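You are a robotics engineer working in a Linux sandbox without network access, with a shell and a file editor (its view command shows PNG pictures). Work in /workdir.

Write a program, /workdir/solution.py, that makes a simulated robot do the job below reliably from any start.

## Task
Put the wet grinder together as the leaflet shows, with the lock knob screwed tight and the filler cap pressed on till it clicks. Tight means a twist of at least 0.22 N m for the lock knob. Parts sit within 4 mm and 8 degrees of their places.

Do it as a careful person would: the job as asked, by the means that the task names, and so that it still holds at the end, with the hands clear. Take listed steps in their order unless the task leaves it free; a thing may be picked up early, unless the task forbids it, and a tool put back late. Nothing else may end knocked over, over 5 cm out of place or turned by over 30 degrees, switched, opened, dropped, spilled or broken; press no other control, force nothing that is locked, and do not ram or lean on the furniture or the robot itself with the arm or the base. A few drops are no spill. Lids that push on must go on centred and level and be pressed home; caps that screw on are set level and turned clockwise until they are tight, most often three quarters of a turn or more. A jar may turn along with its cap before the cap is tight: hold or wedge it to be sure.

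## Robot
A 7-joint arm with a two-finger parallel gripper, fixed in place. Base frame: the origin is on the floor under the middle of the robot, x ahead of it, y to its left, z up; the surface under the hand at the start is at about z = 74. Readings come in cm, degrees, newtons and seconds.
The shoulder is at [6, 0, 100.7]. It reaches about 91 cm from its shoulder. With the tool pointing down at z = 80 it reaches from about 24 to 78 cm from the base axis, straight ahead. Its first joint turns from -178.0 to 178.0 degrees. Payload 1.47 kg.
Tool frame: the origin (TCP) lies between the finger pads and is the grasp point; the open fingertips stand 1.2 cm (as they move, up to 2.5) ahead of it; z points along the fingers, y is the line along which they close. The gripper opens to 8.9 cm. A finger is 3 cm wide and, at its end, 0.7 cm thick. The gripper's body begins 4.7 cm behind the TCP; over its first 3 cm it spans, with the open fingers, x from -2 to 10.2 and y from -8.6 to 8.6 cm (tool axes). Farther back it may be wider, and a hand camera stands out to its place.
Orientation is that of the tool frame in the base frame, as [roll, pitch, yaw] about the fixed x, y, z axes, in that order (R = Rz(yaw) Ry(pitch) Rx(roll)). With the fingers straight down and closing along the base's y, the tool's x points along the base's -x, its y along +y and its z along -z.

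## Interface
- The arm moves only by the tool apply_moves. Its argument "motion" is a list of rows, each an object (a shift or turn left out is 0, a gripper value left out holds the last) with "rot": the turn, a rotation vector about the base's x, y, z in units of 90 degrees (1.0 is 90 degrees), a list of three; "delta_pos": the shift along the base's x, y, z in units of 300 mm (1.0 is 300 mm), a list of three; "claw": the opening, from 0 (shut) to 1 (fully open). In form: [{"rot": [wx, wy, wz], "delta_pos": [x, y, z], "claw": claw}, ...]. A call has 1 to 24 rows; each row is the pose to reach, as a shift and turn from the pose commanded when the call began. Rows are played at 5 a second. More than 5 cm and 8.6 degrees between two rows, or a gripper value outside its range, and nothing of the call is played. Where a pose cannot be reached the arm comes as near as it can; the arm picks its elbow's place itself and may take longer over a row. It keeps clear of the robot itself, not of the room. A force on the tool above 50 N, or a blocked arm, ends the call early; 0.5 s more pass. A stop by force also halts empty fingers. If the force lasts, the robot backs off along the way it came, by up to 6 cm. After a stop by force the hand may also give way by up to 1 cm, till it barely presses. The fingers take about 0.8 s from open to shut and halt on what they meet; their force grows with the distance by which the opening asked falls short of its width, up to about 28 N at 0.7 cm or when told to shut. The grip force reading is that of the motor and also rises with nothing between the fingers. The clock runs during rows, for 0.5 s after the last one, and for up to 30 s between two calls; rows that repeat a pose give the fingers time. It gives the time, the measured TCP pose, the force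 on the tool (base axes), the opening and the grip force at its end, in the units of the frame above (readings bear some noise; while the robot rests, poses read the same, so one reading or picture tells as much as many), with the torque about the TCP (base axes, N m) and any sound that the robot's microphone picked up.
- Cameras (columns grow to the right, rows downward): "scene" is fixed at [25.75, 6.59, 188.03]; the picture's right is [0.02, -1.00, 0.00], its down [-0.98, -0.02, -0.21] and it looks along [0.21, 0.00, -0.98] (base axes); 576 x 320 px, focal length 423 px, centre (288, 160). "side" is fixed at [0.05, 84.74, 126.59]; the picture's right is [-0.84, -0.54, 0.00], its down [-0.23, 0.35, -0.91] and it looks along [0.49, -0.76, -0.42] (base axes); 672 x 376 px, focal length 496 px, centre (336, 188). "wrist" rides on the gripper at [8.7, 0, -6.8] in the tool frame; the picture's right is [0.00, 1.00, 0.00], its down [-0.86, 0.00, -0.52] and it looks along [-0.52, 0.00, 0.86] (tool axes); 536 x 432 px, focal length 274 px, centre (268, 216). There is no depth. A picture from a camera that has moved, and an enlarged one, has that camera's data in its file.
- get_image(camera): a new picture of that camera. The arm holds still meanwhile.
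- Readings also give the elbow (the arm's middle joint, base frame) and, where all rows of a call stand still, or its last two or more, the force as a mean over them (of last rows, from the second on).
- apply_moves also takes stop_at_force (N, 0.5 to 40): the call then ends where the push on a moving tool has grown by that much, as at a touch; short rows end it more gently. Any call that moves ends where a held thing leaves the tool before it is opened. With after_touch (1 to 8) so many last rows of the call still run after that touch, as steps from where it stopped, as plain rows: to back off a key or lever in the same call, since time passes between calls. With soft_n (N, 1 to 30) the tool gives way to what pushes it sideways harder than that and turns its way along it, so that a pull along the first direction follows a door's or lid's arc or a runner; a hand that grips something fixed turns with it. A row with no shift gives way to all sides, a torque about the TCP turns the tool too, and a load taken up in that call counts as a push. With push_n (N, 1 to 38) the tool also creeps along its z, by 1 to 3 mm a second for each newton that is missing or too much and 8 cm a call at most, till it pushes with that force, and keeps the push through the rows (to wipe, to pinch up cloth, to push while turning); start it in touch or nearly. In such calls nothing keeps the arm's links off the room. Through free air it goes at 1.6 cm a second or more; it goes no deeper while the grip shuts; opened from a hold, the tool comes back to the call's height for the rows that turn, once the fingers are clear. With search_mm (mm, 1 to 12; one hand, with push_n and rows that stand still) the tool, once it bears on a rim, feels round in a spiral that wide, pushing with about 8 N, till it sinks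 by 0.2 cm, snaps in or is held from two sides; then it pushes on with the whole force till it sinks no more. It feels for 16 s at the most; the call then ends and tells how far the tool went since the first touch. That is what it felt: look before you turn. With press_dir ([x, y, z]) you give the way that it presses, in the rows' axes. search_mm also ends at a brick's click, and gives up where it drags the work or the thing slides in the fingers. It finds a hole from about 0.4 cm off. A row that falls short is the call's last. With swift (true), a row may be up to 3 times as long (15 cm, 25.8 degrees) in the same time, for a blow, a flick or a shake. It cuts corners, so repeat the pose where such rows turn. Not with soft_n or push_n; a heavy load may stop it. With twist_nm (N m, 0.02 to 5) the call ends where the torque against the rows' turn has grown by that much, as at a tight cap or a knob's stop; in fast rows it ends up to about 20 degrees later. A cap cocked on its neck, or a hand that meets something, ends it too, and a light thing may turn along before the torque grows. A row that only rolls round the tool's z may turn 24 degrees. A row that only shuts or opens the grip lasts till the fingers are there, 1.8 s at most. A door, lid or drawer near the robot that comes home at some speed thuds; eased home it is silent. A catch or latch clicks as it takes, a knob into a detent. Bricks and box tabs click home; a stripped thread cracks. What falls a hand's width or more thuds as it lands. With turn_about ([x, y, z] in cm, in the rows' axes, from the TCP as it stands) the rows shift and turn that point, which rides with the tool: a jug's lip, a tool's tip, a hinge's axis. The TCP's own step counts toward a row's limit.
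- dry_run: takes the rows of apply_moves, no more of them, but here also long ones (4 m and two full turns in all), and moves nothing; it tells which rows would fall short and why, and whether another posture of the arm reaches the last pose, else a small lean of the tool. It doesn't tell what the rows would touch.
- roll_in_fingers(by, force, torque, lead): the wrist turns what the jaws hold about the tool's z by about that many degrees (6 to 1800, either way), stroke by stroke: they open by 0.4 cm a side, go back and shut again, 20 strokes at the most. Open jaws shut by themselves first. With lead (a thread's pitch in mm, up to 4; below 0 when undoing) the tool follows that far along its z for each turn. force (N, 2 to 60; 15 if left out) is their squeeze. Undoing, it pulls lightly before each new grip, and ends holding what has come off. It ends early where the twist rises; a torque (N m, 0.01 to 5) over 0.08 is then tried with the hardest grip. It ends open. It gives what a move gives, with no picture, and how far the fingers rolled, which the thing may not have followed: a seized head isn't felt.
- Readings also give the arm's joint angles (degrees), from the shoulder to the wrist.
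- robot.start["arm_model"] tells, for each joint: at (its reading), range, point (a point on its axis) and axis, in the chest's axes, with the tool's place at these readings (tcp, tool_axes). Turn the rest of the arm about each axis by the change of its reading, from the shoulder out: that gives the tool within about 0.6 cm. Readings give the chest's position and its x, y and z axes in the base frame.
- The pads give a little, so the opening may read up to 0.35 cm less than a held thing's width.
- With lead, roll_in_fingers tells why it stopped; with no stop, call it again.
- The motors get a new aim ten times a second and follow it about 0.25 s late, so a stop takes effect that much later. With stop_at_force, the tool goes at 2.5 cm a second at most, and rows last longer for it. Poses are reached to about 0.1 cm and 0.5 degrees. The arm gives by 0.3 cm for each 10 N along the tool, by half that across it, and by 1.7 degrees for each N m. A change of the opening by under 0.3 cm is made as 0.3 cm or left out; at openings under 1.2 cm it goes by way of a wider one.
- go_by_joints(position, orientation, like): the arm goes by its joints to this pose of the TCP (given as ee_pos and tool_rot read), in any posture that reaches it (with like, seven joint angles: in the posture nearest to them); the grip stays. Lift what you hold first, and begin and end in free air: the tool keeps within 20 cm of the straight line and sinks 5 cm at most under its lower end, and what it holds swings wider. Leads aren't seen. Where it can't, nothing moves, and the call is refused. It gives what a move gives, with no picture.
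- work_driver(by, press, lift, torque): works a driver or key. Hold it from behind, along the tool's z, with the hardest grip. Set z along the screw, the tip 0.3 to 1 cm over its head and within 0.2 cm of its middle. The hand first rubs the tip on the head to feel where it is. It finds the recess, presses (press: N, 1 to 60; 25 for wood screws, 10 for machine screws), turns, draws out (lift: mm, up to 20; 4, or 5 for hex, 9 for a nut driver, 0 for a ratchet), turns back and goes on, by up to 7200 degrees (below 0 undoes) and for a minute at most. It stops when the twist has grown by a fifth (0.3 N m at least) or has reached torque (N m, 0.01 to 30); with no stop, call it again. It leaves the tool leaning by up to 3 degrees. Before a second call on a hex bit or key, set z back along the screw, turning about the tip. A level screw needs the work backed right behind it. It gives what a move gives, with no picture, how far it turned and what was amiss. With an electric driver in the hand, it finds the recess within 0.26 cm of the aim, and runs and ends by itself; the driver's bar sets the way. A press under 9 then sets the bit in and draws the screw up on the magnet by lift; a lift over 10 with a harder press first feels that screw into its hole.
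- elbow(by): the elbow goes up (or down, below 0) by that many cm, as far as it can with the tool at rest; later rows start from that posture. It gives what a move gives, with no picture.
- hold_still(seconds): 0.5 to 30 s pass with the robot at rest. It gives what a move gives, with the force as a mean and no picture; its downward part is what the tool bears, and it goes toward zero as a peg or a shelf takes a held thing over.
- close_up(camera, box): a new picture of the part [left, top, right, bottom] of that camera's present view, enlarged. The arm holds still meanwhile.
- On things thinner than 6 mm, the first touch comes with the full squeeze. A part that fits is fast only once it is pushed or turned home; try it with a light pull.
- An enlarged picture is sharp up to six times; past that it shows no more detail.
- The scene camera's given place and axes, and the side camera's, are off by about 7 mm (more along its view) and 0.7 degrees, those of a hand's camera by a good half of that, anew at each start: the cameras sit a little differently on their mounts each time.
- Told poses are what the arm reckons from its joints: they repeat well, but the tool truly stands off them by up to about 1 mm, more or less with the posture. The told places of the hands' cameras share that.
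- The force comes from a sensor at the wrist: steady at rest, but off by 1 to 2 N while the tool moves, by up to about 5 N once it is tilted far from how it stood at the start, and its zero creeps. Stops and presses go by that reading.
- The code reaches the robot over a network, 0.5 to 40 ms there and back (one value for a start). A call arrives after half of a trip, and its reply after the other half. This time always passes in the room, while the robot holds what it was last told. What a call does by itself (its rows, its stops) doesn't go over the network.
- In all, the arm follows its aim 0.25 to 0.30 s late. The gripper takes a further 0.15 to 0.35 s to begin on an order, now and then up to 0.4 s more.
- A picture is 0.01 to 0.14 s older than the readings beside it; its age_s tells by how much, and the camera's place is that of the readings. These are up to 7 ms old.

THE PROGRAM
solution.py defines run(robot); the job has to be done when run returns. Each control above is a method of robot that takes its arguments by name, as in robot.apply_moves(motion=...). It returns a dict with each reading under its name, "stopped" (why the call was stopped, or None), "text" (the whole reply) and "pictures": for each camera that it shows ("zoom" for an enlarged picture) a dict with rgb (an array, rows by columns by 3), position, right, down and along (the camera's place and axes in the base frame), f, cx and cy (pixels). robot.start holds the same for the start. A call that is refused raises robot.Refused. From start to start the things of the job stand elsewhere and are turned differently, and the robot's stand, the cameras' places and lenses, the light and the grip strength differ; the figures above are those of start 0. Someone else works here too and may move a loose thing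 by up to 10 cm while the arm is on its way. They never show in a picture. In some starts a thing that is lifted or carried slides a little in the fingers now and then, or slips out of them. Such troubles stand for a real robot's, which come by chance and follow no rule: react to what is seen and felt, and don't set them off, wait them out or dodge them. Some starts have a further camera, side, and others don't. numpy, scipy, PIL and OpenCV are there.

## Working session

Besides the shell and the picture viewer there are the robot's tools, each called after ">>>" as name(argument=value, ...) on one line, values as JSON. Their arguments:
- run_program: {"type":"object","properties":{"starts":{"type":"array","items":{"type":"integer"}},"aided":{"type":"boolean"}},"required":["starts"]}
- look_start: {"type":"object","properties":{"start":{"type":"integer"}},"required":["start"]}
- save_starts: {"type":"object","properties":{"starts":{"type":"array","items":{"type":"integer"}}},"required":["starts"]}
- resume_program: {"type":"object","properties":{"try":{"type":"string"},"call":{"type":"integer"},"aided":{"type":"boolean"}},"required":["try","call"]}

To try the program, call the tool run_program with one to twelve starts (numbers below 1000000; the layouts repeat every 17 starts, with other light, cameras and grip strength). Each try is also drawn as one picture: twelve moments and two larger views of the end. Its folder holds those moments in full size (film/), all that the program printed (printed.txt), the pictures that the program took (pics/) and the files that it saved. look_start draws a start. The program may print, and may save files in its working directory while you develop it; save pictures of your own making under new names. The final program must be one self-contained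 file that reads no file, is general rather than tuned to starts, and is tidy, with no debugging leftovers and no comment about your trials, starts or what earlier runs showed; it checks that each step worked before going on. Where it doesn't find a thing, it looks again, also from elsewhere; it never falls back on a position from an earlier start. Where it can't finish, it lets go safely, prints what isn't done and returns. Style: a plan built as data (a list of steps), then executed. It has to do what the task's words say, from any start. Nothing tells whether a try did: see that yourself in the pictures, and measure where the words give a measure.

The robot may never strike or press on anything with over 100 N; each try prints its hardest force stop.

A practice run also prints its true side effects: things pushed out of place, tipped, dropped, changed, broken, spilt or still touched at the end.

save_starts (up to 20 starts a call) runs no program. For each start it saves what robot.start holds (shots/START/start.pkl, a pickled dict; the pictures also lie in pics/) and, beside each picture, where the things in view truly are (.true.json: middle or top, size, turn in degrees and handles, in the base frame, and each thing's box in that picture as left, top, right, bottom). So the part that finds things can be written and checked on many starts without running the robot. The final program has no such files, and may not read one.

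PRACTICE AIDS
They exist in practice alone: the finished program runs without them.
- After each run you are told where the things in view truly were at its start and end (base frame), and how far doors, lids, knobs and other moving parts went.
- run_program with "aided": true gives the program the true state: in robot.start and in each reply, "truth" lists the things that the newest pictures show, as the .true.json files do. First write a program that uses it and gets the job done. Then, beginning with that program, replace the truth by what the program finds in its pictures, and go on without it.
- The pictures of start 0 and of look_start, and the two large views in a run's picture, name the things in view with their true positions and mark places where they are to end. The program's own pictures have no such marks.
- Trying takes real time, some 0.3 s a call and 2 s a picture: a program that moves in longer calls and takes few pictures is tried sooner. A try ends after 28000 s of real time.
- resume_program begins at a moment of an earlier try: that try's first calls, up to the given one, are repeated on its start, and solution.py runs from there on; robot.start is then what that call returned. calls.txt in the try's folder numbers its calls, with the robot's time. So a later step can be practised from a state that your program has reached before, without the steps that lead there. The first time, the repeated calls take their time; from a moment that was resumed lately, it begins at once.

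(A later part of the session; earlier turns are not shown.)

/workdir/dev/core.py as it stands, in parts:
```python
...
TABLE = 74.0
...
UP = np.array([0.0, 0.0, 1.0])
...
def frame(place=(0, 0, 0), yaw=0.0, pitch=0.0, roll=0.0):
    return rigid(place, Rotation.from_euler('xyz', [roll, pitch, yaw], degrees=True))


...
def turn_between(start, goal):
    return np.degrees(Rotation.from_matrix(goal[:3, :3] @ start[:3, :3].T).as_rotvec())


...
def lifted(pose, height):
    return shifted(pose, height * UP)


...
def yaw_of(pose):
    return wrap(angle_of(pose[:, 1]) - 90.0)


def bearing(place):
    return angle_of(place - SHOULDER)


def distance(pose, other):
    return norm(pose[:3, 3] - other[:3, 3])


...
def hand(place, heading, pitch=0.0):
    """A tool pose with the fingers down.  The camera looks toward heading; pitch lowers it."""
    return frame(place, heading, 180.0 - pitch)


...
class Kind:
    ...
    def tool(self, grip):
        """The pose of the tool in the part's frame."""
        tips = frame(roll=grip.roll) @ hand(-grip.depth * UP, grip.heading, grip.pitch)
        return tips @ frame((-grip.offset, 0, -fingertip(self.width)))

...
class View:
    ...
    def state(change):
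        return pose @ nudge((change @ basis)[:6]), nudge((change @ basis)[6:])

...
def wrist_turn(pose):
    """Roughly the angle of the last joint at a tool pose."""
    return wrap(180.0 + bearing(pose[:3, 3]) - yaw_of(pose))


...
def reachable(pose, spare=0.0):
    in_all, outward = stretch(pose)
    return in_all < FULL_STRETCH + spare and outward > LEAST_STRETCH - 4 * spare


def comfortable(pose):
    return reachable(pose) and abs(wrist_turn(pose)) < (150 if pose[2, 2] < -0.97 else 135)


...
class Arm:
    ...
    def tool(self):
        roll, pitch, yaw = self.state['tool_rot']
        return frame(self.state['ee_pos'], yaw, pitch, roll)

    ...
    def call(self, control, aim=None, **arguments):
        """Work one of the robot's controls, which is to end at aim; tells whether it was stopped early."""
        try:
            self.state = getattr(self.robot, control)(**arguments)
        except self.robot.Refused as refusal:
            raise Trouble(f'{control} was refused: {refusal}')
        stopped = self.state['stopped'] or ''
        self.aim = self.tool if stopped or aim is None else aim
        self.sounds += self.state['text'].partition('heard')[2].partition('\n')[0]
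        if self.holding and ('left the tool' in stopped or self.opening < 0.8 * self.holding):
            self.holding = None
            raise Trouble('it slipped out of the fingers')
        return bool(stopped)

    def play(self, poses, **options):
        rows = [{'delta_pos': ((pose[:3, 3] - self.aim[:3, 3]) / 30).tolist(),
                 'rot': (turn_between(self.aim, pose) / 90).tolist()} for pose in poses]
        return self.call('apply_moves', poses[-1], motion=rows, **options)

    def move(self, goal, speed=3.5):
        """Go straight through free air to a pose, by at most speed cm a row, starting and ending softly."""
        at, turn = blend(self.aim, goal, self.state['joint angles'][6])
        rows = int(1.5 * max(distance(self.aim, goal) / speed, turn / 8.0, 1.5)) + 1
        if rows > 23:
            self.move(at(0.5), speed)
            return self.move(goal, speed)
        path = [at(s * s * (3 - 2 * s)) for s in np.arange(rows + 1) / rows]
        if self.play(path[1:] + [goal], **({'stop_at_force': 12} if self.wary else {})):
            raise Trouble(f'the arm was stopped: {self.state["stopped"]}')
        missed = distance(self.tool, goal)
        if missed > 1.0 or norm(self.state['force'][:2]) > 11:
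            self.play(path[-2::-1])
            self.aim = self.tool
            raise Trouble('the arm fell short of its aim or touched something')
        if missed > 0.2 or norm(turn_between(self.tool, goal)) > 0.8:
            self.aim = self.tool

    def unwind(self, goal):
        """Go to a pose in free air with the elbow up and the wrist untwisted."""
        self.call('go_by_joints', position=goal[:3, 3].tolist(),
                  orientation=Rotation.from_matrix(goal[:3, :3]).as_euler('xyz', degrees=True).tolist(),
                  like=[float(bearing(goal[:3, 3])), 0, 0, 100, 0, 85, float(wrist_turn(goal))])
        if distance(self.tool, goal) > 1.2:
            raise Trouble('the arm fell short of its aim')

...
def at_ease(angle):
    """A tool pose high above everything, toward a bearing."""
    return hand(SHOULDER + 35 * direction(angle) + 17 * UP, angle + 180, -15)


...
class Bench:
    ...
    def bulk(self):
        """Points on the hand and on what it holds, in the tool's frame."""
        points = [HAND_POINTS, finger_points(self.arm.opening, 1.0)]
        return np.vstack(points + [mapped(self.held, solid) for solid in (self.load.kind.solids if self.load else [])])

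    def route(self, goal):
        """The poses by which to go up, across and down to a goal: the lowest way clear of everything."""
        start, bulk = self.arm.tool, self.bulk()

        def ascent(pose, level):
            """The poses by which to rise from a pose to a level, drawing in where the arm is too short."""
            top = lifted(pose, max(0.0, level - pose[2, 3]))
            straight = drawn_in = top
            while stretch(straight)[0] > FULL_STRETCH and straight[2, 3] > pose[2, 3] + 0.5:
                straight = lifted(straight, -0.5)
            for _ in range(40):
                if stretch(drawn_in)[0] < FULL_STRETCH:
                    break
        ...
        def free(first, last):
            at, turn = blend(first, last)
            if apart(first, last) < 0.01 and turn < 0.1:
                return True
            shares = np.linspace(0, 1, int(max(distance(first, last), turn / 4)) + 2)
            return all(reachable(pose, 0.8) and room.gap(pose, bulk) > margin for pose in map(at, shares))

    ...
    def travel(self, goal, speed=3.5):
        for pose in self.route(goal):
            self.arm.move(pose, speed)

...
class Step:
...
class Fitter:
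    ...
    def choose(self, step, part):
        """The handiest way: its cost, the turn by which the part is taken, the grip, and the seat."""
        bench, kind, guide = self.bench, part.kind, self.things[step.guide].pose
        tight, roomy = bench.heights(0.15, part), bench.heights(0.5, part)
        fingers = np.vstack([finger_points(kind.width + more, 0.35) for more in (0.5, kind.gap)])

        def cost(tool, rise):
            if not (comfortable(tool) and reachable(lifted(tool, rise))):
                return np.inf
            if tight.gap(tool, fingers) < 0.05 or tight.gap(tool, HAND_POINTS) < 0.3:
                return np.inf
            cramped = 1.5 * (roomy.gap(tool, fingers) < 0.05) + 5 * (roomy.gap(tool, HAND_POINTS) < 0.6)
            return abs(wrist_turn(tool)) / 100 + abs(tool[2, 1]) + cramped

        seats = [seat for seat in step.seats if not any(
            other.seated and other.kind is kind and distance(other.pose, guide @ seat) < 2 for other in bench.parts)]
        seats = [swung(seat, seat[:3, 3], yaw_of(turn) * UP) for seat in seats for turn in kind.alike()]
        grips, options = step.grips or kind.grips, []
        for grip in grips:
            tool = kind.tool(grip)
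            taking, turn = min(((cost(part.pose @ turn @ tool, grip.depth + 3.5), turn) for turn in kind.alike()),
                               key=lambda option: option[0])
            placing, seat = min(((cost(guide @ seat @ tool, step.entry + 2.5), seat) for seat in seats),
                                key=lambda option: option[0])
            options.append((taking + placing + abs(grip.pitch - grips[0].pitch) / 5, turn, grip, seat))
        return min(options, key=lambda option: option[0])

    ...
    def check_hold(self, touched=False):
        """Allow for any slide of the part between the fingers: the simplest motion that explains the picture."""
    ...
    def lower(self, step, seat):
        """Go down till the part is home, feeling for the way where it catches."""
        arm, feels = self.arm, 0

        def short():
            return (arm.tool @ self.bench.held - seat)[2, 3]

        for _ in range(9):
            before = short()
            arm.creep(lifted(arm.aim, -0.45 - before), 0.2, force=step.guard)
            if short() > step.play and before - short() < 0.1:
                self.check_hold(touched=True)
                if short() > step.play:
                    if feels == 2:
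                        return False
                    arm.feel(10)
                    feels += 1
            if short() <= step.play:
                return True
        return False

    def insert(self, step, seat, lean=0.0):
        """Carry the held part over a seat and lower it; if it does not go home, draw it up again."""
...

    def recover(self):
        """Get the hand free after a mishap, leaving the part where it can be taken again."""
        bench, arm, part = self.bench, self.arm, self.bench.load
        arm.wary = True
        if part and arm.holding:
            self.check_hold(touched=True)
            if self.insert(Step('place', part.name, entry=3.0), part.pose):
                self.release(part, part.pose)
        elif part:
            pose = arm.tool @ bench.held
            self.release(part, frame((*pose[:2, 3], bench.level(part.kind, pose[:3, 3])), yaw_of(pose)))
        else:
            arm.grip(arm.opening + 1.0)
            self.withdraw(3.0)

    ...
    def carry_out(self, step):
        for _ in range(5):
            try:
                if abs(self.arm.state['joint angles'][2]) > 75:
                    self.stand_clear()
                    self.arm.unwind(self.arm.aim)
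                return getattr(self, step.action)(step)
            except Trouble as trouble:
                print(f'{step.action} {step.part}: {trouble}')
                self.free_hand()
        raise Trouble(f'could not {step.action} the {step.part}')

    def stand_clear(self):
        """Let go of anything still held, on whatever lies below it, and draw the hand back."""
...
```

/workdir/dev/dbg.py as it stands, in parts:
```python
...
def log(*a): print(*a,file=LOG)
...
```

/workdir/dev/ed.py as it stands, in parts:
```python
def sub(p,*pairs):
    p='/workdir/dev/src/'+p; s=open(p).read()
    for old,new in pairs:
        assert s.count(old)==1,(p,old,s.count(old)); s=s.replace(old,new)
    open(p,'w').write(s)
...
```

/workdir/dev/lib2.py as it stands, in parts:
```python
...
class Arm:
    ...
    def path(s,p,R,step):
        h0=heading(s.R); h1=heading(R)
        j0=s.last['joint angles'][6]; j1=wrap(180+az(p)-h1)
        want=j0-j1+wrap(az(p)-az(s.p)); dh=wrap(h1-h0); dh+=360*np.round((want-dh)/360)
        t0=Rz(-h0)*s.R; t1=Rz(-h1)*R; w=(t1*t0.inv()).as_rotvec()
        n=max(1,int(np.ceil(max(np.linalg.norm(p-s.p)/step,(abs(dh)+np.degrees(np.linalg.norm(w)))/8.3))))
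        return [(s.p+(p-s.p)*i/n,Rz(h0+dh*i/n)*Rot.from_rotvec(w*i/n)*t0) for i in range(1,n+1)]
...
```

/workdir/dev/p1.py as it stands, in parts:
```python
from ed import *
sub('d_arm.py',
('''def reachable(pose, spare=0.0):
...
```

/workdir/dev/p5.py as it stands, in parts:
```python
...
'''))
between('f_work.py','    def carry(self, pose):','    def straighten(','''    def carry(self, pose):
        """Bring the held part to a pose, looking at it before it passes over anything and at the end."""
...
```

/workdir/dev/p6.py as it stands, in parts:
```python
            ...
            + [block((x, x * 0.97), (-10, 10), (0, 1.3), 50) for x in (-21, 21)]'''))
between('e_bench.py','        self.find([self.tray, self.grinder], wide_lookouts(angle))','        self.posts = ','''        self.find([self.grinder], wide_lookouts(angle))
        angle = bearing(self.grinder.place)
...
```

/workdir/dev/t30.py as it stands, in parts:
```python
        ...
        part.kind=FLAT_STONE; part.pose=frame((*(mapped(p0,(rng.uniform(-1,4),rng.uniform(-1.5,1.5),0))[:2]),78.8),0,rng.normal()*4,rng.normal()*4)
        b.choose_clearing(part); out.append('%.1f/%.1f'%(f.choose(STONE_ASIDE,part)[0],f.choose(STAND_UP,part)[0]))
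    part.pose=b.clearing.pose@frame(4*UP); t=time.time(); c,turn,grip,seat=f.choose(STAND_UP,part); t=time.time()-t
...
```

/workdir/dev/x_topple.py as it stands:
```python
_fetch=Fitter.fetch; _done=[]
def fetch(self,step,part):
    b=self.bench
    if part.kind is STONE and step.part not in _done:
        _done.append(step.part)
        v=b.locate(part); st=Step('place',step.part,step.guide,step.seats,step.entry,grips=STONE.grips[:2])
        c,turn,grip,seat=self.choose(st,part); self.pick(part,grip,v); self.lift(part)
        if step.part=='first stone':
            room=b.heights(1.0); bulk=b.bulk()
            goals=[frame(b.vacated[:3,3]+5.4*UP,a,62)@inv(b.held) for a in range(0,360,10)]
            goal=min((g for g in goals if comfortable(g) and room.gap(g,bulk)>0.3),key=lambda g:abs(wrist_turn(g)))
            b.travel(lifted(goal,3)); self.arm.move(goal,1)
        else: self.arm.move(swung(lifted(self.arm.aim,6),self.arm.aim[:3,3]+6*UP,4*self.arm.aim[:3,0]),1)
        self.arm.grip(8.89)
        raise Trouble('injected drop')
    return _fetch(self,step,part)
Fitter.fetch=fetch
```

>>> run_program(starts=[105,116,110,106,115,104])

```text
start 105: the program ran to its end; ended at 462 s after 255 calls; force stops 0; side effects: none; picture: runs/063_start105/film.png
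truly, at the start (base frame, cm): wet grinder middle [25.7, 48.7, 85.6], turned -46.0 degrees; drive ring middle [47.4, 42.4, 75.0], turned -45.0 degrees; grinder drum middle [2.5, 61.4, 79.4], turned -41.0 degrees; nylon washer middle [55.5, 34.3, 75.4], turned -45.0 degrees; roller holder middle [42.1, 35.0, 77.3], turned -45.0 degrees; roller stone middle [30.7, 25.2, 78.2], turned -45.0 degrees; batter wiper middle [35.9, 29.9, 77.7], turned -135.0 degrees; roller stone middle [37.2, 18.6, 78.2], turned -45.0 degrees; batter wiper middle [41.5, 24.2, 77.7], turned -135.0 degrees; pressure plate middle [48.9, 28.8, 75.2], turned -45.0 degrees; steel spring middle [51.5, 37.6, 75.3], turned -45.0 degrees; drum lid middle [18.7, 80.3, 77.9], turned -42.0 degrees; lock knob middle [53.0, 47.4, 75.5], turned -45.0 degrees; filler cap middle [59.5, 40.4, 75.1], turned -45.0 degrees; teal tray middle [44.9, 32.2, 76.7], turned -45.0 degrees
truly, at the end (base frame, cm): wet grinder middle [25.7, 48.7, 85.6], turned -46.0 degrees; drive ring middle [22.1, 45.3, 82.1], turned 59.0 degrees; grinder drum middle [22.2, 45.2, 88.1], turned -76.0 degrees; nylon washer middle [22.1, 45.3, 91.3], turned -13.0 degrees; roller holder middle [22.1, 45.3, 89.4], turned -43.0 degrees; roller stone middle [-0.6, 61.4, 77.8], turned -18.0 degrees; batter wiper middle [35.9, 29.9, 77.7], turned -135.0 degrees; roller stone middle [37.2, 18.6, 78.2], turned -45.0 degrees; batter wiper middle [41.5, 24.2, 77.7], turned -135.0 degrees; pressure plate middle [48.9, 28.8, 75.2], turned -45.0 degrees; steel spring middle [51.5, 37.6, 75.3], turned -45.0 degrees; drum lid middle [18.7, 80.3, 77.9], turned -42.0 degrees; lock knob middle [53.0, 47.4, 75.5], turned -45.0 degrees; filler cap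 middle [59.5, 40.4, 75.1], turned -45.0 degrees
place first stone: injected drop
place first stone: there is no clear way for the hand
place first stone: there is no clear way for the hand
place first stone: there is no clear way for the hand
place first stone: there is no clear way for the hand
Giving up: could not place the first stone.  Not done: place first stone, place second stone, place first wiper, place second wiper, place pressure plate, place spring, place lock knob, tighten lock knob, place lid, place filler cap, press filler cap
The hand could not be drawn back: there is no clear way for the hand

start 116: the program ran to its end; ended at 721 s after 276 calls; force stops 0; side effects: none; picture: runs/063_start116/film.png
truly, at the start (base frame, cm): wet grinder middle [29.4, 45.5, 85.6], turned -43.0 degrees; drive ring middle [51.2, 37.9, 75.0], turned -44.0 degrees; grinder drum middle [6.1, 57.0, 79.4], turned -41.0 degrees; nylon washer middle [59.5, 30.0, 75.4], turned -44.0 degrees; roller holder middle [46.1, 30.4, 77.3], turned -44.0 degrees; roller stone middle [34.9, 20.3, 78.2], turned -44.0 degrees; batter wiper middle [40.0, 25.2, 77.7], turned -134.0 degrees; roller stone middle [41.6, 13.9, 78.2], turned -44.0 degrees; batter wiper middle [45.7, 19.6, 77.7], turned -134.0 degrees; pressure plate middle [53.0, 24.4, 75.2], turned -44.0 degrees; steel spring middle [55.4, 33.2, 75.3], turned -44.0 degrees; drum lid middle [21.4, 78.1, 77.9], turned -45.0 degrees; lock knob middle [56.7, 43.0, 75.5], turned -44.0 degrees; filler cap middle [63.4, 36.2, 75.1], turned -44.0 degrees; teal tray middle [48.9, 27.6, 76.7], turned -44.0 degrees
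truly, at the end (base frame, cm): wet grinder middle [29.4, 45.5, 85.6], turned -43.0 degrees; grinder drum middle [26.0, 41.9, 88.1], turned -79.0 degrees; roller holder middle [26.0, 41.9, 89.4], turned -40.0 degrees; roller stone middle [2.3, 55.4, 77.8], turned -48.0 degrees; batter wiper middle [40.0, 25.2, 77.7], turned -134.0 degrees; roller stone middle [41.6, 13.9, 78.2], turned -44.0 degrees; batter wiper middle [45.7, 19.6, 77.7], turned -134.0 degrees; pressure plate middle [53.0, 24.4, 75.2], turned -44.0 degrees; drum lid middle [21.4, 78.1, 77.9], turned -45.0 degrees; lock knob middle [56.7, 43.0, 75.5], turned -44.0 degrees; filler cap middle [63.4, 36.2, 75.1], turned -44.0 degrees
place first stone: injected drop
place first stone: the arm fell short of its aim or touched something
place first stone: there is no room to grip it
place first stone: it could not be measured
place first stone: it could not be measured
Giving up: could not place the first stone.  Not done: place first stone, place second stone, place first wiper, place second wiper, place pressure plate, place spring, place lock knob, tighten lock knob, place lid, place filler cap, press filler cap
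The hand could not be drawn back: there is no clear way for the hand

start 110: the program ran to its end; ended at 1051 s after 601 calls; force stops 0; side effects: none; picture: runs/063_start110/film.png
truly, at the start (base frame, cm): wet grinder middle [32.6, 41.1, 85.6], turned -41.0 degrees; drive ring middle [56.0, 35.6, 75.0], turned -48.0 degrees; grinder drum middle [9.0, 54.2, 79.4], turned -38.0 degrees; nylon washer middle [63.6, 27.0, 75.4], turned -48.0 degrees; roller holder middle [50.3, 28.5, 77.3], turned -48.0 degrees; roller stone middle [38.3, 19.3, 78.2], turned -48.0 degrees; batter wiper middle [43.8, 23.7, 77.7], turned -138.0 degrees; roller stone middle [44.5, 12.4, 78.2], turned -48.0 degrees; batter wiper middle [49.1, 17.7, 77.7], turned -138.0 degrees; pressure plate middle [56.8, 21.9, 75.2], turned -48.0 degrees; steel spring middle [59.8, 30.5, 75.3], turned -48.0 degrees; drum lid middle [25.0, 75.0, 77.9], turned -51.0 degrees; lock knob middle [61.9, 40.2, 75.5], turned -48.0 degrees; filler cap middle [68.0, 32.9, 75.1], turned -48.0 degrees
truly, at the end (base frame, cm): wet grinder middle [32.6, 41.1, 85.6], turned -41.0 degrees; grinder drum middle [29.4, 37.5, 88.1], turned -46.0 degrees; roller holder middle [29.4, 37.4, 89.4], turned -42.0 degrees; roller stone middle [25.5, 40.8, 88.3], turned 140.0 degrees; batter wiper middle [33.4, 41.9, 88.1], turned -42.0 degrees; roller stone middle [33.3, 34.1, 88.3], turned -39.0 degrees; batter wiper middle [25.3, 33.0, 88.1], turned 138.0 degrees; pressure plate middle [29.4, 37.4, 93.2], turned -10.0 degrees; drum lid middle [29.5, 37.5, 96.6], turned -69.0 degrees; lock knob middle [29.4, 37.4, 97.0], turned -75.0 degrees; filler cap middle [29.5, 37.5, 100.1], turned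 129.0 degrees
place drum: it slipped out of the fingers
place first stone: the fingers met something on the way down
place second stone: injected drop
place second stone: it slipped out of the fingers

start 106: the program ran to its end; ended at 500 s after 250 calls; force stops 0; side effects: none; picture: runs/063_start106/film.png
truly, at the start (base frame, cm): wet grinder middle [39.0, 39.6, 85.6], turned -48.0 degrees; drive ring middle [62.1, 34.4, 75.0], turned -44.0 degrees; grinder drum middle [16.6, 53.5, 79.4], turned -46.0 degrees; roller holder middle [56.9, 26.9, 77.3], turned -44.0 degrees; roller stone middle [45.7, 16.9, 78.2], turned -44.0 degrees; batter wiper middle [50.8, 21.6, 77.7], turned -134.0 degrees; roller stone middle [52.4, 10.4, 78.2], turned -44.0 degrees; batter wiper middle [56.6, 16.1, 77.7], turned -134.0 degrees; pressure plate middle [63.9, 20.8, 75.2], turned -44.0 degrees; steel spring middle [66.3, 29.6, 75.3], turned -44.0 degrees; drum lid middle [35.9, 72.4, 77.9], turned -49.0 degrees; lock knob middle [67.7, 39.4, 75.5], turned -44.0 degrees; filler cap middle [74.3, 32.6, 75.1], turned -44.0 degrees
truly, at the end (base frame, cm): wet grinder middle [39.0, 39.6, 85.6], turned -48.0 degrees; grinder drum middle [35.3, 36.4, 88.1], turned -70.0 degrees; roller holder middle [35.3, 36.4, 89.4], turned -45.0 degrees; roller stone middle [10.3, 55.6, 76.9], turned 75.0 degrees; batter wiper middle [50.8, 21.6, 77.7], turned -134.0 degrees; roller stone middle [52.4, 10.4, 78.2], turned -44.0 degrees; batter wiper middle [56.6, 16.1, 77.7], turned -134.0 degrees; pressure plate middle [63.9, 20.8, 75.2], turned -44.0 degrees; drum lid middle [35.9, 72.4, 77.9], turned -49.0 degrees; lock knob middle [67.7, 39.4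, 75.5], turned -44.0 degrees; filler cap middle [74.3, 32.6, 75.1], turned -44.0 degrees
place drum: it slipped out of the fingers
place first stone: the arm fell short of its aim or touched something
Giving up: the part in the hand cannot be put down.  Not done: place first stone, place second stone, place first wiper, place second wiper, place pressure plate, place spring, place lock knob, tighten lock knob, place lid, place filler cap, press filler cap

start 115: the program ran to its end; ended at 1128 s after 624 calls; force stops 0; side effects: none; picture: runs/063_start115/film.png
truly, at the start (base frame, cm): wet grinder middle [60.4, 2.2, 85.6], turned -87.0 degrees; drive ring middle [68.5, -19.1, 75.0], turned -92.0 degrees; grinder drum middle [49.9, 28.8, 79.4], turned -83.0 degrees; nylon washer middle [68.1, -30.6, 75.4], turned -92.0 degrees; roller holder middle [59.5, -20.2, 77.3], turned -92.0 degrees; roller stone middle [44.5, -18.5, 78.2], turned -92.0 degrees; batter wiper middle [51.5, -19.1, 77.7], turned 178.0 degrees; roller stone middle [44.1, -27.8, 78.2], turned -92.0 degrees; batter wiper middle [51.2, -27.1, 77.7], turned 178.0 degrees; pressure plate middle [59.6, -29.5, 75.2], turned -92.0 degrees; steel spring middle [67.8, -25.4, 75.3], turned -92.0 degrees; drum lid middle [74.6, 28.2, 77.9], turned -92.0 degrees; lock knob middle [76.0, -19.9, 75.5], turned -92.0 degrees; filler cap middle [75.3, -29.4, 75.1], turned -92.0 degrees
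truly, at the end (base frame, cm): wet grinder middle [60.4, 2.2, 85.6], turned -87.0 degrees; drive ring middle [55.5, 2.1, 82.1], turned 157.0 degrees; grinder drum middle [55.5, 2.0, 88.1], turned -112.0 degrees; roller holder middle [55.5, 2.0, 89.4], turned -87.0 degrees; roller stone middle [55.0, 7.1, 88.3], turned 95.0 degrees; batter wiper middle [61.4, 2.3, 88.1], turned -87.0 degrees; roller stone middle [55.9, -3.1, 88.3], turned -85.0 degrees; batter wiper middle [49.5, 1.7, 88.1], turned 93.0 degrees; pressure plate middle [55.5, 2.0, 93.2], turned -67.0 degrees; steel spring middle [55.4, 2.1, 94.9], turned -68.0 degrees; drum lid middle [55.5, 1.9, 96.6], turned -114.0 degrees; lock knob middle [55.4, 2.0, 97.0], turned -169.0 degrees; filler cap middle [55.5, 1.9, 100.1], turned -66.0 degrees
place first stone: injected drop
place second stone: injected drop

start 104: the program ran to its end; ended at 1097 s after 637 calls; force stops 0; side effects: none; picture: runs/063_start104/film.png
truly, at the start (base frame, cm): wet grinder middle [36.6, -33.9, 85.6], turned -137.0 degrees; drive ring middle [31.8, -58.0, 75.0], turned -135.0 degrees; grinder drum middle [50.9, -12.0, 79.4], turned -135.0 degrees; nylon washer middle [23.7, -66.1, 75.4], turned -135.0 degrees; roller holder middle [24.4, -52.7, 77.3], turned -135.0 degrees; roller stone middle [14.6, -41.3, 78.2], turned -135.0 degrees; batter wiper middle [19.3, -46.5, 77.7], turned 135.0 degrees; roller stone middle [8.0, -47.9, 78.2], turned -135.0 degrees; batter wiper middle [13.6, -52.1, 77.7], turned 135.0 degrees; pressure plate middle [18.2, -59.5, 75.2], turned -135.0 degrees; steel spring middle [27.0, -62.1, 75.3], turned -135.0 degrees; drum lid middle [71.0, -28.5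, 77.9], turned -138.0 degrees; lock knob middle [36.8, -63.6, 75.5], turned -135.0 degrees; filler cap middle [29.8, -70.1, 75.1], turned -135.0 degrees; teal tray middle [21.6, -55.5, 76.7], turned -135.0 degrees
truly, at the end (base frame, cm): wet grinder middle [36.6, -33.9, 85.6], turned -137.0 degrees; grinder drum middle [33.2, -30.4, 88.1], turned -155.0 degrees; roller holder middle [33.2, -30.3, 89.4], turned -137.0 degrees; roller stone middle [36.8, -26.7, 88.3], turned 46.0 degrees; batter wiper middle [37.3, -34.7, 88.1], turned -137.0 degrees; roller stone middle [29.6, -34.0, 88.3], turned -134.0 degrees; batter wiper middle [29.1, -26.0, 88.1], turned 43.0 degrees; pressure plate middle [33.3, -30.3, 93.2], turned -108.0 degrees; drum lid middle [33.2, -30.3, 96.6], turned -161.0 degrees; filler cap middle [33.2, -30.3, 100.2], turned -122.0 degrees
place first stone: injected drop
place second stone: injected drop
```

```bash
cd /workdir/dev; for s in 105 116 106; do echo "=== $s"; sed -n '/STEP 5/,$p' ../runs/063_start$s/log.txt | grep -v "   fit" | awk '/HELD/{n++} n>=1' | sed -e 's/ mean force: \[[^]]*\]//' -e 's/, /,/g' -e 's/apply //' -e 's/ calls.*//' -e 's/ M \[[^]]*\]//' -e "s/'stop_at_force'/sf/" | cut -c1-210 | head -$([ $s = 105 ] && echo 18 || echo 24); done
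```

```text
=== 105
  HELD first stone pick [-0.74  0.    0.88] seen-held (array([-0.04,-0.01,-0.  ]),array([ 0.  , 0.17,-0.01]))
> lift first stone
   325.1 8  [30.48,25.25,81.58] [174.0,-0.3,134.9] F [0.1,-0.1,-5.4] w 7.56 21.8 J [-80 -58 -48] 
   327.9 11  [30.46,25.25,102.56] [174.0,-0.3,134.9] F [-0.1,0.0,-5.2] w 7.56 22.0 J [-47 -37 -55] 
   333.2 21  [1.8,61.06,102.55] [173.8,-62.6,100.1] F [-0.2,-0.3,-5.1] w 7.56 21.6 J [-65 -29  31] 
   336.4 10  [1.89,61.14,83.47] [173.8,-62.6,100.2] F [-0.2,0.0,-4.9] w 7.56 21.6 J [-19  -4  11] 
   338.2 6  [1.84,61.14,80.46] [173.8,-62.6,100.2] F [-0.2,-0.2,-5.2] w 7.56 22.5 J [-16  -3  10] 
   339.5 2  [1.9,61.16,80.5] [173.8,-62.6,100.2] F [0.0,-0.2,0.0] w 8.88 0.1 J [-16  -3  10]
> recover
> release first stone
   340.7 2  [1.9,61.16,80.49] [173.8,-62.6,100.2] F [0.0,-0.2,-0.2] w 8.2 0.1 J [-16  -3  10]
   342.4 6 {sf: 8} [2.03,58.48,81.85] [173.7,-62.6,100.2] F [-0.1,0.2,-0.2] w 8.2 0.1 J [-16  -2   9] 
> locate first stone
   345.0 4 {sf: 12} [2.08,58.49,86.4] [173.8,-62.6,100.2] F [0.1,-0.2,-0.3] w 8.2 0.0 J [-17  -4   7] 
   347.6 10 {sf: 12} [1.78,55.68,88.35] [-179.8,-18.2,93.7] F [0.3,-0.1,-0.2] w 8.2 0.1 J [12 -5  4] 
> transfer stone first stone
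> choose stone first stone
  chose 0.03 -84.0 Grip(depth=1.4,pitch=0.0,offset=0.0,heading=0.0,roll=0.0) -84.0
=== 116
  HELD first stone pick [-0.81  0.    0.87] seen-held (array([-0.03,-0.  ,-0.  ]),array([-0.  , 0.09, 0.13]))
> lift first stone
   328.0 8  [34.65,20.39,81.57] [174.2,-0.3,136.4] F [0.0,-0.2,-5.4] w 7.56 22.8 J [-42 -14 -92] 
   330.8 11  [34.67,20.41,102.57] [174.2,-0.3,136.4] F [-0.1,0.1,-5.4] w 7.56 22.9 J [-29 -17 -86] 
   335.6 21  [5.56,56.21,102.58] [174.5,-62.4,99.7] F [0.6,0.2,-4.3] w 7.56 22.7 J [-77  20 -31] 
   339.2 10  [5.52,56.27,83.41] [174.4,-62.4,99.8] F [0.5,0.5,-4.0] w 7.56 22.9 J [-26 -12  16] 
   340.9 6  [5.5,56.27,80.45] [174.5,-62.4,99.8] F [0.5,0.4,-4.2] w 7.56 22.6 J [-21  -9  13] 
   342.3 2  [5.5,56.28,80.45] [173.4,-62.5,100.7] F [0.7,0.4,0.8] w 8.88 0.1 J [-21  -9  13]
> recover
> release first stone
   343.7 2  [5.5,56.27,80.44] [173.4,-62.5,100.7] F [0.7,0.5,0.8] w 8.21 0.1 J [-21  -9  13]
   345.4 6 {sf: 8} [5.69,53.57,81.83] [173.4,-62.5,100.7] F [0.6,0.7,0.7] w 8.21 0.0 J [-22  -9  11] 
> locate first stone
   348.0 4 {sf: 12} [5.64,53.53,86.31] [173.4,-62.5,100.7] F [0.8,0.7,0.6] w 8.21 0.1 J [-23 -11  10] 
   350.9 11 {sf: 12} [5.47,50.19,87.11] [-179.9,-18.2,90.4] F [0.1,0.1,-0.1] w 8.21 0.0 J [32 -6  5] 
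   356.3 7 {sf: 12} [3.73,48.1,88.12] [-179.8,-18.3,58.7] F [0.2,-0.1,-0.4] w 8.21 0.0 J [ 31 -23  55] 
> transfer stone first stone
> choose stone first stone
  chose 0.03 -90.0 Grip(depth=2.5,pitch=0.0,offset=0.0,heading=0.0,roll=0.0) -84.0
> pick first stone
   358.0 2  [3.74,48.11,88.11] [-179.8,-18.3,58.7] F [0.1,-0.1,-0.5] w 8.8 0.0 J [ 31 -23  55]
   362.3 11 {sf: 12} [7.22,53.57,83.08] [-179.8,-0.4,90.2] F [-0.3,-0.3,0.2] w 8.8 0.2 J [ 32 -18  11] 
   363.7 4  [7.23,53.6,81.18] [179.8,0.3,90.1] F [-0.3,-0.3,0.1] w 8.8 0.1 J [ 31 -20  12] 
   364.9 2  [7.17,53.57,80.69] [179.8,0.3,90.2] F [-0.8,-0.2,0.4] w 8.8 0.1 J [ 31 -20  12] 
=== 106
  HELD first stone pick [-0.8   0.    0.89] seen-held (array([-0.02, 0.01,-0.03]),array([ 0.  , 0.35,-0.14]))
> lift first stone
   400.6 8  [45.48,16.97,81.49] [174.1,0.0,135.7] F [-0.2,-0.5,-4.0] w 7.56 27.9 J [  -8    6 -118] 
   403.6 12  [45.46,16.97,105.47] [174.1,0.0,135.7] F [0.3,-0.2,-4.2] w 7.56 27.6 J [  -6    1 -113] 
   406.8 13  [31.05,35.5,105.46] [175.3,-30.7,107.2] F [1.1,-0.8,-3.7] w 7.56 27.6 J [  3  32 -78] 
   410.1 13  [16.54,54.04,105.48] [174.7,-61.7,79.2] F [2.2,-1.6,-1.5] w 7.56 28.0 J [  71  142 -127] 
   412.6 11  [16.62,54.0,89.11] [174.6,-61.7,79.2] F [1.8,-1.5,-1.5] w 7.56 27.5 J [ 110  175 -153] out of reach,approached as far as the arm can: row 7 (row 7: the arm would meet the robot's body; short by 0.9
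   415.3 10  [16.63,54.04,111.0] [174.7,-61.7,79.1] F [1.9,-2.3,-1.7] w 7.56 27.4 J [  43  142 -134] 
> recover
> check_hold
   426.6 20 {sf: 12} [31.04,35.57,105.34] [175.1,-31.0,107.4] F [1.5,-0.9,-3.6] w 7.56 28.1 J [ -51  108 -175] 
   427.9 20 {sf: 12} [31.24,34.98,105.12] [175.1,-30.0,107.9] F [1.4,-0.5,-3.4] w 7.56 28.0 J [ -50  106 -175] out of reach,approached as far as the arm can: row 3 (row 3: joint 1,6,7 at its end (1 is at the sh
   432.2 19  [16.78,53.49,110.84] [-159.1,-54.5,61.7] F [2.3,-1.1,-1.8] w 7.56 27.8 J [ -65  109 -114] 
! recover the arm fell short of its aim or touched something lk 0.54
> recover
> check_hold
   442.9 19 {sf: 12} [30.62,35.77,105.36] [-176.4,-29.2,102.0] F [1.4,-0.6,-4.2] w 7.56 27.5 J [ -54  114 -175] out of reach,approached as far as the arm can: row 17 (row 17: joint 1,7 at its end (1 is at the s
   443.9 20 {sf: 12} [30.73,35.35,105.22] [-176.4,-28.7,102.5] F [1.7,-0.5,-4.0] w 7.56 27.7 J [ -54  114 -176] out of reach,approached as far as the arm can: row 2 (row 2: joint 1,6,7 at its end (1 is at the s
   448.3 19  [15.84,54.19,111.04] [-143.4,-44.6,50.7] F [2.4,-1.1,-2.8] w 7.56 28.0 J [ -72  131 -130] 
! recover the arm fell short of its aim or touched something lk 0.56
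> recover
> check_hold
  SLIDE first stone [-0.65 -0.01  0.24] [-0.    1.07  0.02]
   457.9 20 {sf: 12} [28.25,38.23,106.09] [-166.7,-27.7,92.5] F [1.0,-0.6,-4.0] w 7.56 27.6 J [ -65  129 -175] out of reach,approached as far as the arm can: row 15 (row 15: joint 1,7 at its end (1 is at the sh
```

```bash
cd /workdir/dev; f(){ sed -e 's/ mean force: \[[^]]*\]//' -e 's/, /,/g' -e 's/apply //' -e 's/ calls.*//' -e 's/ M \[[^]]*\]//' -e "s/'stop_at_force'/sf/" | cut -c1-250; }; for s in 105 116; do echo "=== $s"; grep -v "   fit" ../runs/063_start$s/log.txt | awk '/STEP 5/{a=1} a{print}' | grep -m1 -B7 -A9 '^!' | f; done
```

```text
=== 105
   410.9 4  [-2.82,61.74,85.92] [-180.0,41.8,162.2] F [0.4,-0.2,-0.1] w 8.76 0.1 J [ 20 -50 -49] 
> locate first stone
> transfer first stone first stone
> choose first stone first stone
  chose 3.35 0.0 Grip(depth=0.8,pitch=0,offset=-0.8,heading=0,roll=-6) 90.0
> pick first stone
   420.9 2  [-2.8,61.73,85.9] [-180.0,41.9,162.2] F [0.5,-0.1,-0.2] w 8.16 0.0 J [ 20 -50 -49]
! pick there is no clear way for the hand lk 0.50
! transfer there is no clear way for the hand lk 0.50
> recover
   422.4 2  [-2.8,61.73,85.9] [-180.0,41.9,162.2] F [0.4,-0.1,-0.2] w 8.88 0.2 J [ 20 -50 -49]
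   423.4 7 {sf: 8} [-3.04,61.82,86.25] [-179.9,41.9,162.2] F [0.5,0.2,-0.2] w 8.88 0.2 J [ 19 -50 -52] out of reach,approached as far as the arm can: row 2 (row 2: the arm would meet the robot's body; short by 0.4 cm and 0.0 degrees)
> locate first stone
> transfer first stone first stone
> choose first stone first stone
  chose 3.35 0.0 Grip(depth=0.8,pitch=0,offset=-0.8,heading=0,roll=-6) 90.0
> pick first stone
=== 116
> lower stone
   412.8 5 {sf: 4.0} [2.45,55.78,78.52] [-179.5,41.7,132.4] F [-1.6,0.3,-4.0] w 7.6 23.4 J [ 27 -40 -20] stopped in row 5: the force on the tool changed by as much as was asked; the commanded pose now lies on the row's line,as far along as the tool g
> release first stone
   414.1 2  [2.48,55.68,78.54] [-179.5,41.7,132.4] F [-1.3,0.1,-0.6] w 8.76 0.1 J [ 27 -40 -20]
   416.9 6 {sf: 8} [1.11,56.94,80.76] [-179.7,41.7,132.4] F [-1.4,0.2,-0.9] w 8.76 0.1 J [ -5 -16 -33] 
   417.7 4  [1.13,56.94,80.79] [-179.7,41.7,132.3] F [-1.4,0.1,-0.8] w 8.76 0.1 J [ -5 -16 -33] out of reach,approached as far as the arm can: row 1 (row 1: the arm is stretched; short by 1.3 cm and 0.0 degrees)
   418.8 3  [1.2,56.98,75.91] [-179.9,41.8,132.1] F [-1.3,-1.5,2.7] w 8.76 0.4 J [ -6 -14 -31] 
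! transfer the arm fell short of its aim or touched something lk 0.62
> recover
   419.8 2  [1.2,56.98,75.91] [-179.9,41.7,132.1] F [-1.2,-1.8,2.9] w 8.76 0.6 J [ -6 -14 -31]
   420.8 7 {sf: 8} [0.97,57.01,76.05] [-179.9,41.7,132.6] F [-1.4,0.1,-0.5] w 8.76 0.0 J [ -7 -14 -32] out of reach,approached as far as the arm can: row 2 (row 2: the arm is stretched; short by 0.5 cm and 0.0 degrees)
> locate first stone
> transfer stone first stone
> choose stone first stone
  chose inf 0.0 Grip(depth=2.5,pitch=0.0,offset=0.0,heading=0.0,roll=0.0) -84.0
! transfer there is no room to grip it lk 0.60
> recover
```

```bash
cd /workdir/dev; grep -h -o "out of reach.*" ../runs/05[0-9]_*/log.txt ../runs/063*/log.txt | sed -e 's/[0-9.]\+/N/g' | cut -c1-150 | sort | uniq -c | sort -rn | head -8; grep -c "out of reach" ../runs/05[1-7]_*/log.txt | grep -v ":0"; python - <<'E'
import glob,re,numpy as np
J=[]
for f in glob.glob('/workdir/runs/05[2357]_*/log.txt'):
    a=np.array([[int(x) for x in m.split()] for m in re.findall(r' J \[([-\d ]+)\]',open(f).read())]); J.append(abs(a[2:]).max(0))
J=np.array(J); print(np.percentile(J,[50,90,100],axis=0))
E
python - <<'E'
from ed import *
sub('d_arm.py',
('''        self.aim = self.tool if stopped or aim is None else aim
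''','''        self.aim = self.tool if aim is None or stopped or 'out of reach' in self.state['text'] else aim
'''),
('''            self.play(path[-2::-1])
''','''            nearest = np.argmin([distance(pose, self.aim) + norm(turn_between(pose, self.aim)) for pose in path])
            self.play(path[nearest::-1])
'''))
sub('e_bench.py',
('''        start, bulk = self.arm.tool, self.bulk()
''','''        start, bulk = self.arm.tool, self.bulk()
        spare = 0.8 if reachable(start, 0.8) else 4.0
'''),
("reachable(pose, 0.8) and room.gap","reachable(pose, spare) and room.gap"))
sub('f_work.py',
('''        def cost(tool, rise):
            if not (comfortable(tool) and reachable(lifted(tool, rise))):
''','''        def cost(tool, rise, retreat=0.0):
            if not (comfortable(tool) and reachable(lifted(tool @ frame(-retreat * UP), rise))):
'''),
("cost(guide @ seat @ tool, step.entry + 2.5), seat)","cost(guide @ seat @ tool, max(step.entry, 6.0), 3.0), seat)"),
('''    def recover(self):
''','''    def untwist(self):
        """Where the arm has wound itself up, take the easy posture again, high above everything."""
        arm, joints = self.arm, self.arm.state['joint angles']
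        if abs(joints[2]) > 75 or abs(joints[4]) > 110:
            top = at_ease(bearing(arm.tool[:3, 3]))
            with suppress(Trouble):
                self.bench.travel(top)
            if arm.tool[2, 3] > TABLE + 30:
                arm.unwind(top)

    def recover(self):
'''),
('''            self.check_hold(touched=True)
            if self.insert(Step(''','''            self.untwist()
            self.check_hold(touched=True)
            if self.insert(Step('''),
('''                if abs(self.arm.state['joint angles'][2]) > 75:
                    self.stand_clear()
                    self.arm.unwind(self.arm.aim)
''','''                self.untwist()
'''))
s=open('x_topple.py').read()
s=s.replace("goals=[frame(b.vacated[:3,3]+5.4*UP,a,62)@inv(b.held) for a in range(0,360,10)]","P=b.vacated[:3,3]+5.4*UP; goals=[hand(P,bearing(P)+180+a,-62)@frame(-b.held[:3,3]) for a in (0,-10,10,-30,30)]")
s=s.replace("b.travel(lifted(goal,3));","b.travel(hand(goal[:3,3]+5*UP,yaw_of(goal))); b.travel(lifted(goal,3));")
open('x_topple.py','w').write(s)
E
python build.py dbg.py x_topple.py; python -c "
from core import *
print(yaw_of(hand(UP,40,-62)), wrist_turn(hand(np.array([50,0,80.]),180,-62)))"; awk 'length>120{print FILENAME": "FNR": "length}' core.py; sed -i 's/STONE_ASIDE/LAY_ASIDE/' t30.py; python t30.py | cut -d'|' -f2-
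```

```text
      5 out of reach, approached as far as the arm can: row N (row N: the arm would meet the robot's body; short by N cm and N degrees)
      5 out of reach, approached as far as the arm can: row N (row N: the arm is stretched; short by N cm and N degrees)
      2 out of reach, approached as far as the arm can: row N (row N: joint N, N, N at its end (N is at the shoulder); short by N cm and N degrees)
      2 out of reach, approached as far as the arm can: row N (row N: joint N, N at its end (N is at the shoulder); short by N cm and N degrees)
[[102.   49.  133. ]
 [149.9  76.9 147. ]
 [162.   87.  151. ]]
40.0 0.0
 up 0.1 p-48 wt -3 -3 (0.1s) route 82 82 81 | then 2.7 [36. 38.]
 up 0.0 p-48 wt -2 -2 (0.1s) route 82 82 81 | then 2.6 [13. 46.]
 up 0.0 p-48 wt 2 2 (0.1s) route 82 82 81 | then 2.7 [37. 37.]
 up 0.5 p-48 wt -2 -51 (0.1s) route 82 82 81 | then 3.2 [ 2. 57.]
 up 0.2 p-48 wt 2 20 (0.1s) route 82 82 81 | then 2.8 [47. 32.]
 up 0.0 p-48 wt -1 -1 (0.1s) route 82 82 81 | then 2.7 [36. 40.]
 up 0.2 p-48 wt -0 18 (0.1s) route 82 82 81 | then 2.8 [58. -0.]
 up 0.0 p-48 wt -1 -1 (0.1s) route 82 82 81 | then 2.6 [51. -1.]
 up 0.0 p-48 wt 1 1 (0.1s) route 82 82 81 | then 2.6 [41. 33.]
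 up 0.6 p-48 wt 0 -55 (0.1s) route 82 82 81 | then 3.0 [ 6. 57.]
 up 0.4 p-48 wt 2 -35 (0.1s) route 82 82 81 | then 3.0 [41. 41.]
 up 0.3 p-48 wt 2 26 (0.1s) route 82 82 81 | then 2.9 [10. 52.]
 up 0.0 p-48 wt 0 0 (0.1s) route 82 82 81 | then 2.6 [11. 48.]
 up 0.4 p-48 wt -1 42 (0.1s) route 82 82 81 | then 3.0 [13. 54.]
 up 0.7 p-48 wt 2 -72 (0.1s) route 82 82 81 | then 3.5 [-2. 62.]
 up 0.0 p-48 wt 2 2 (0.1s) route 82 82 81 | then 2.6 [54. -9.]
 up 0.2 p-48 wt 1 20 (0.1s) route 82 82 81 | then 3.0 [31. 46.]
```

```bash
cd /workdir; ls; cd dev; ls; wc -l src/*.py; cat x_topple.py
```

```text
dev
pics
runs
shots
solution.py
start0
P0.pkl
build.py
cal0.py
chk.py
core.py
dbg.py
ed.py
geo.py
holds.py
lay.py
ld.py
leaf.png
leaf_a.png
leaf_b.png
lg.sh
lib0.py
lib1.py
lib2.py
m1.png
m1.py
m2.png
m2.py
m3.png
m3.py
m4.py
m5.py
m6.py
merit.py
mont.py
o1.txt
ov.py
p1.py
p2.py
p3.py
p4.py
p5.py
p6.py
plan17.py
resume.py
sheet.py
sheet.txt
sheet_scene.png
sheet_side.png
sheet_wrist.png
sm.py
src
src_038
src_045
src_049
src_050
src_051
src_052
src_053
src_055
src_057
src_058
t1.py
t10.py
t11.py
t12.py
t13.py
t14.py
t15.py
t16.py
t17.py
t18.py
t19.py
t2.py
t20.py
t21.py
t22.py
t23.py
t24.py
t25.py
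t26.py
t27.py
t28.py
t29.py
t3.py
t30.py
t4.py
t5.py
t6.py
t7.py
t8.py
t9.py
vis0.py
x1.py
x_al.py
x_back.py
x_res.py
x_resit.py
x_topple.py
x_tr.py
  104 src/a_geo.py
  274 src/b_shapes.py
  175 src/c_vision.py
  190 src/d_arm.py
  284 src/e_bench.py
  459 src/f_work.py
   14 src/g_run.py
 1500 total
_fetch=Fitter.fetch; _done=[]
def fetch(self,step,part):
    b=self.bench
    if part.kind is STONE and step.part not in _done:
        _done.append(step.part)
        v=b.locate(part); st=Step('place',step.part,step.guide,step.seats,step.entry,grips=STONE.grips[:2])
        c,turn,grip,seat=self.choose(st,part); self.pick(part,grip,v); self.lift(part)
        if step.part=='first stone':
            room=b.heights(1.0); bulk=b.bulk()
            P=b.vacated[:3,3]+5.4*UP; goals=[hand(P,bearing(P)+180+a,-62)@frame(-b.held[:3,3]) for a in (0,-10,10,-30,30)]
            goal=min((g for g in goals if comfortable(g) and room.gap(g,bulk)>0.3),key=lambda g:abs(wrist_turn(g)))
            b.travel(hand(goal[:3,3]+5*UP,yaw_of(goal))); b.travel(lifted(goal,3)); self.arm.move(goal,1)
        else: self.arm.move(swung(lifted(self.arm.aim,6),self.arm.aim[:3,3]+6*UP,4*self.arm.aim[:3,0]),1)
        self.arm.grip(8.89)
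        raise Trouble('injected drop')
    return _fetch(self,step,part)
Fitter.fetch=fetch
```

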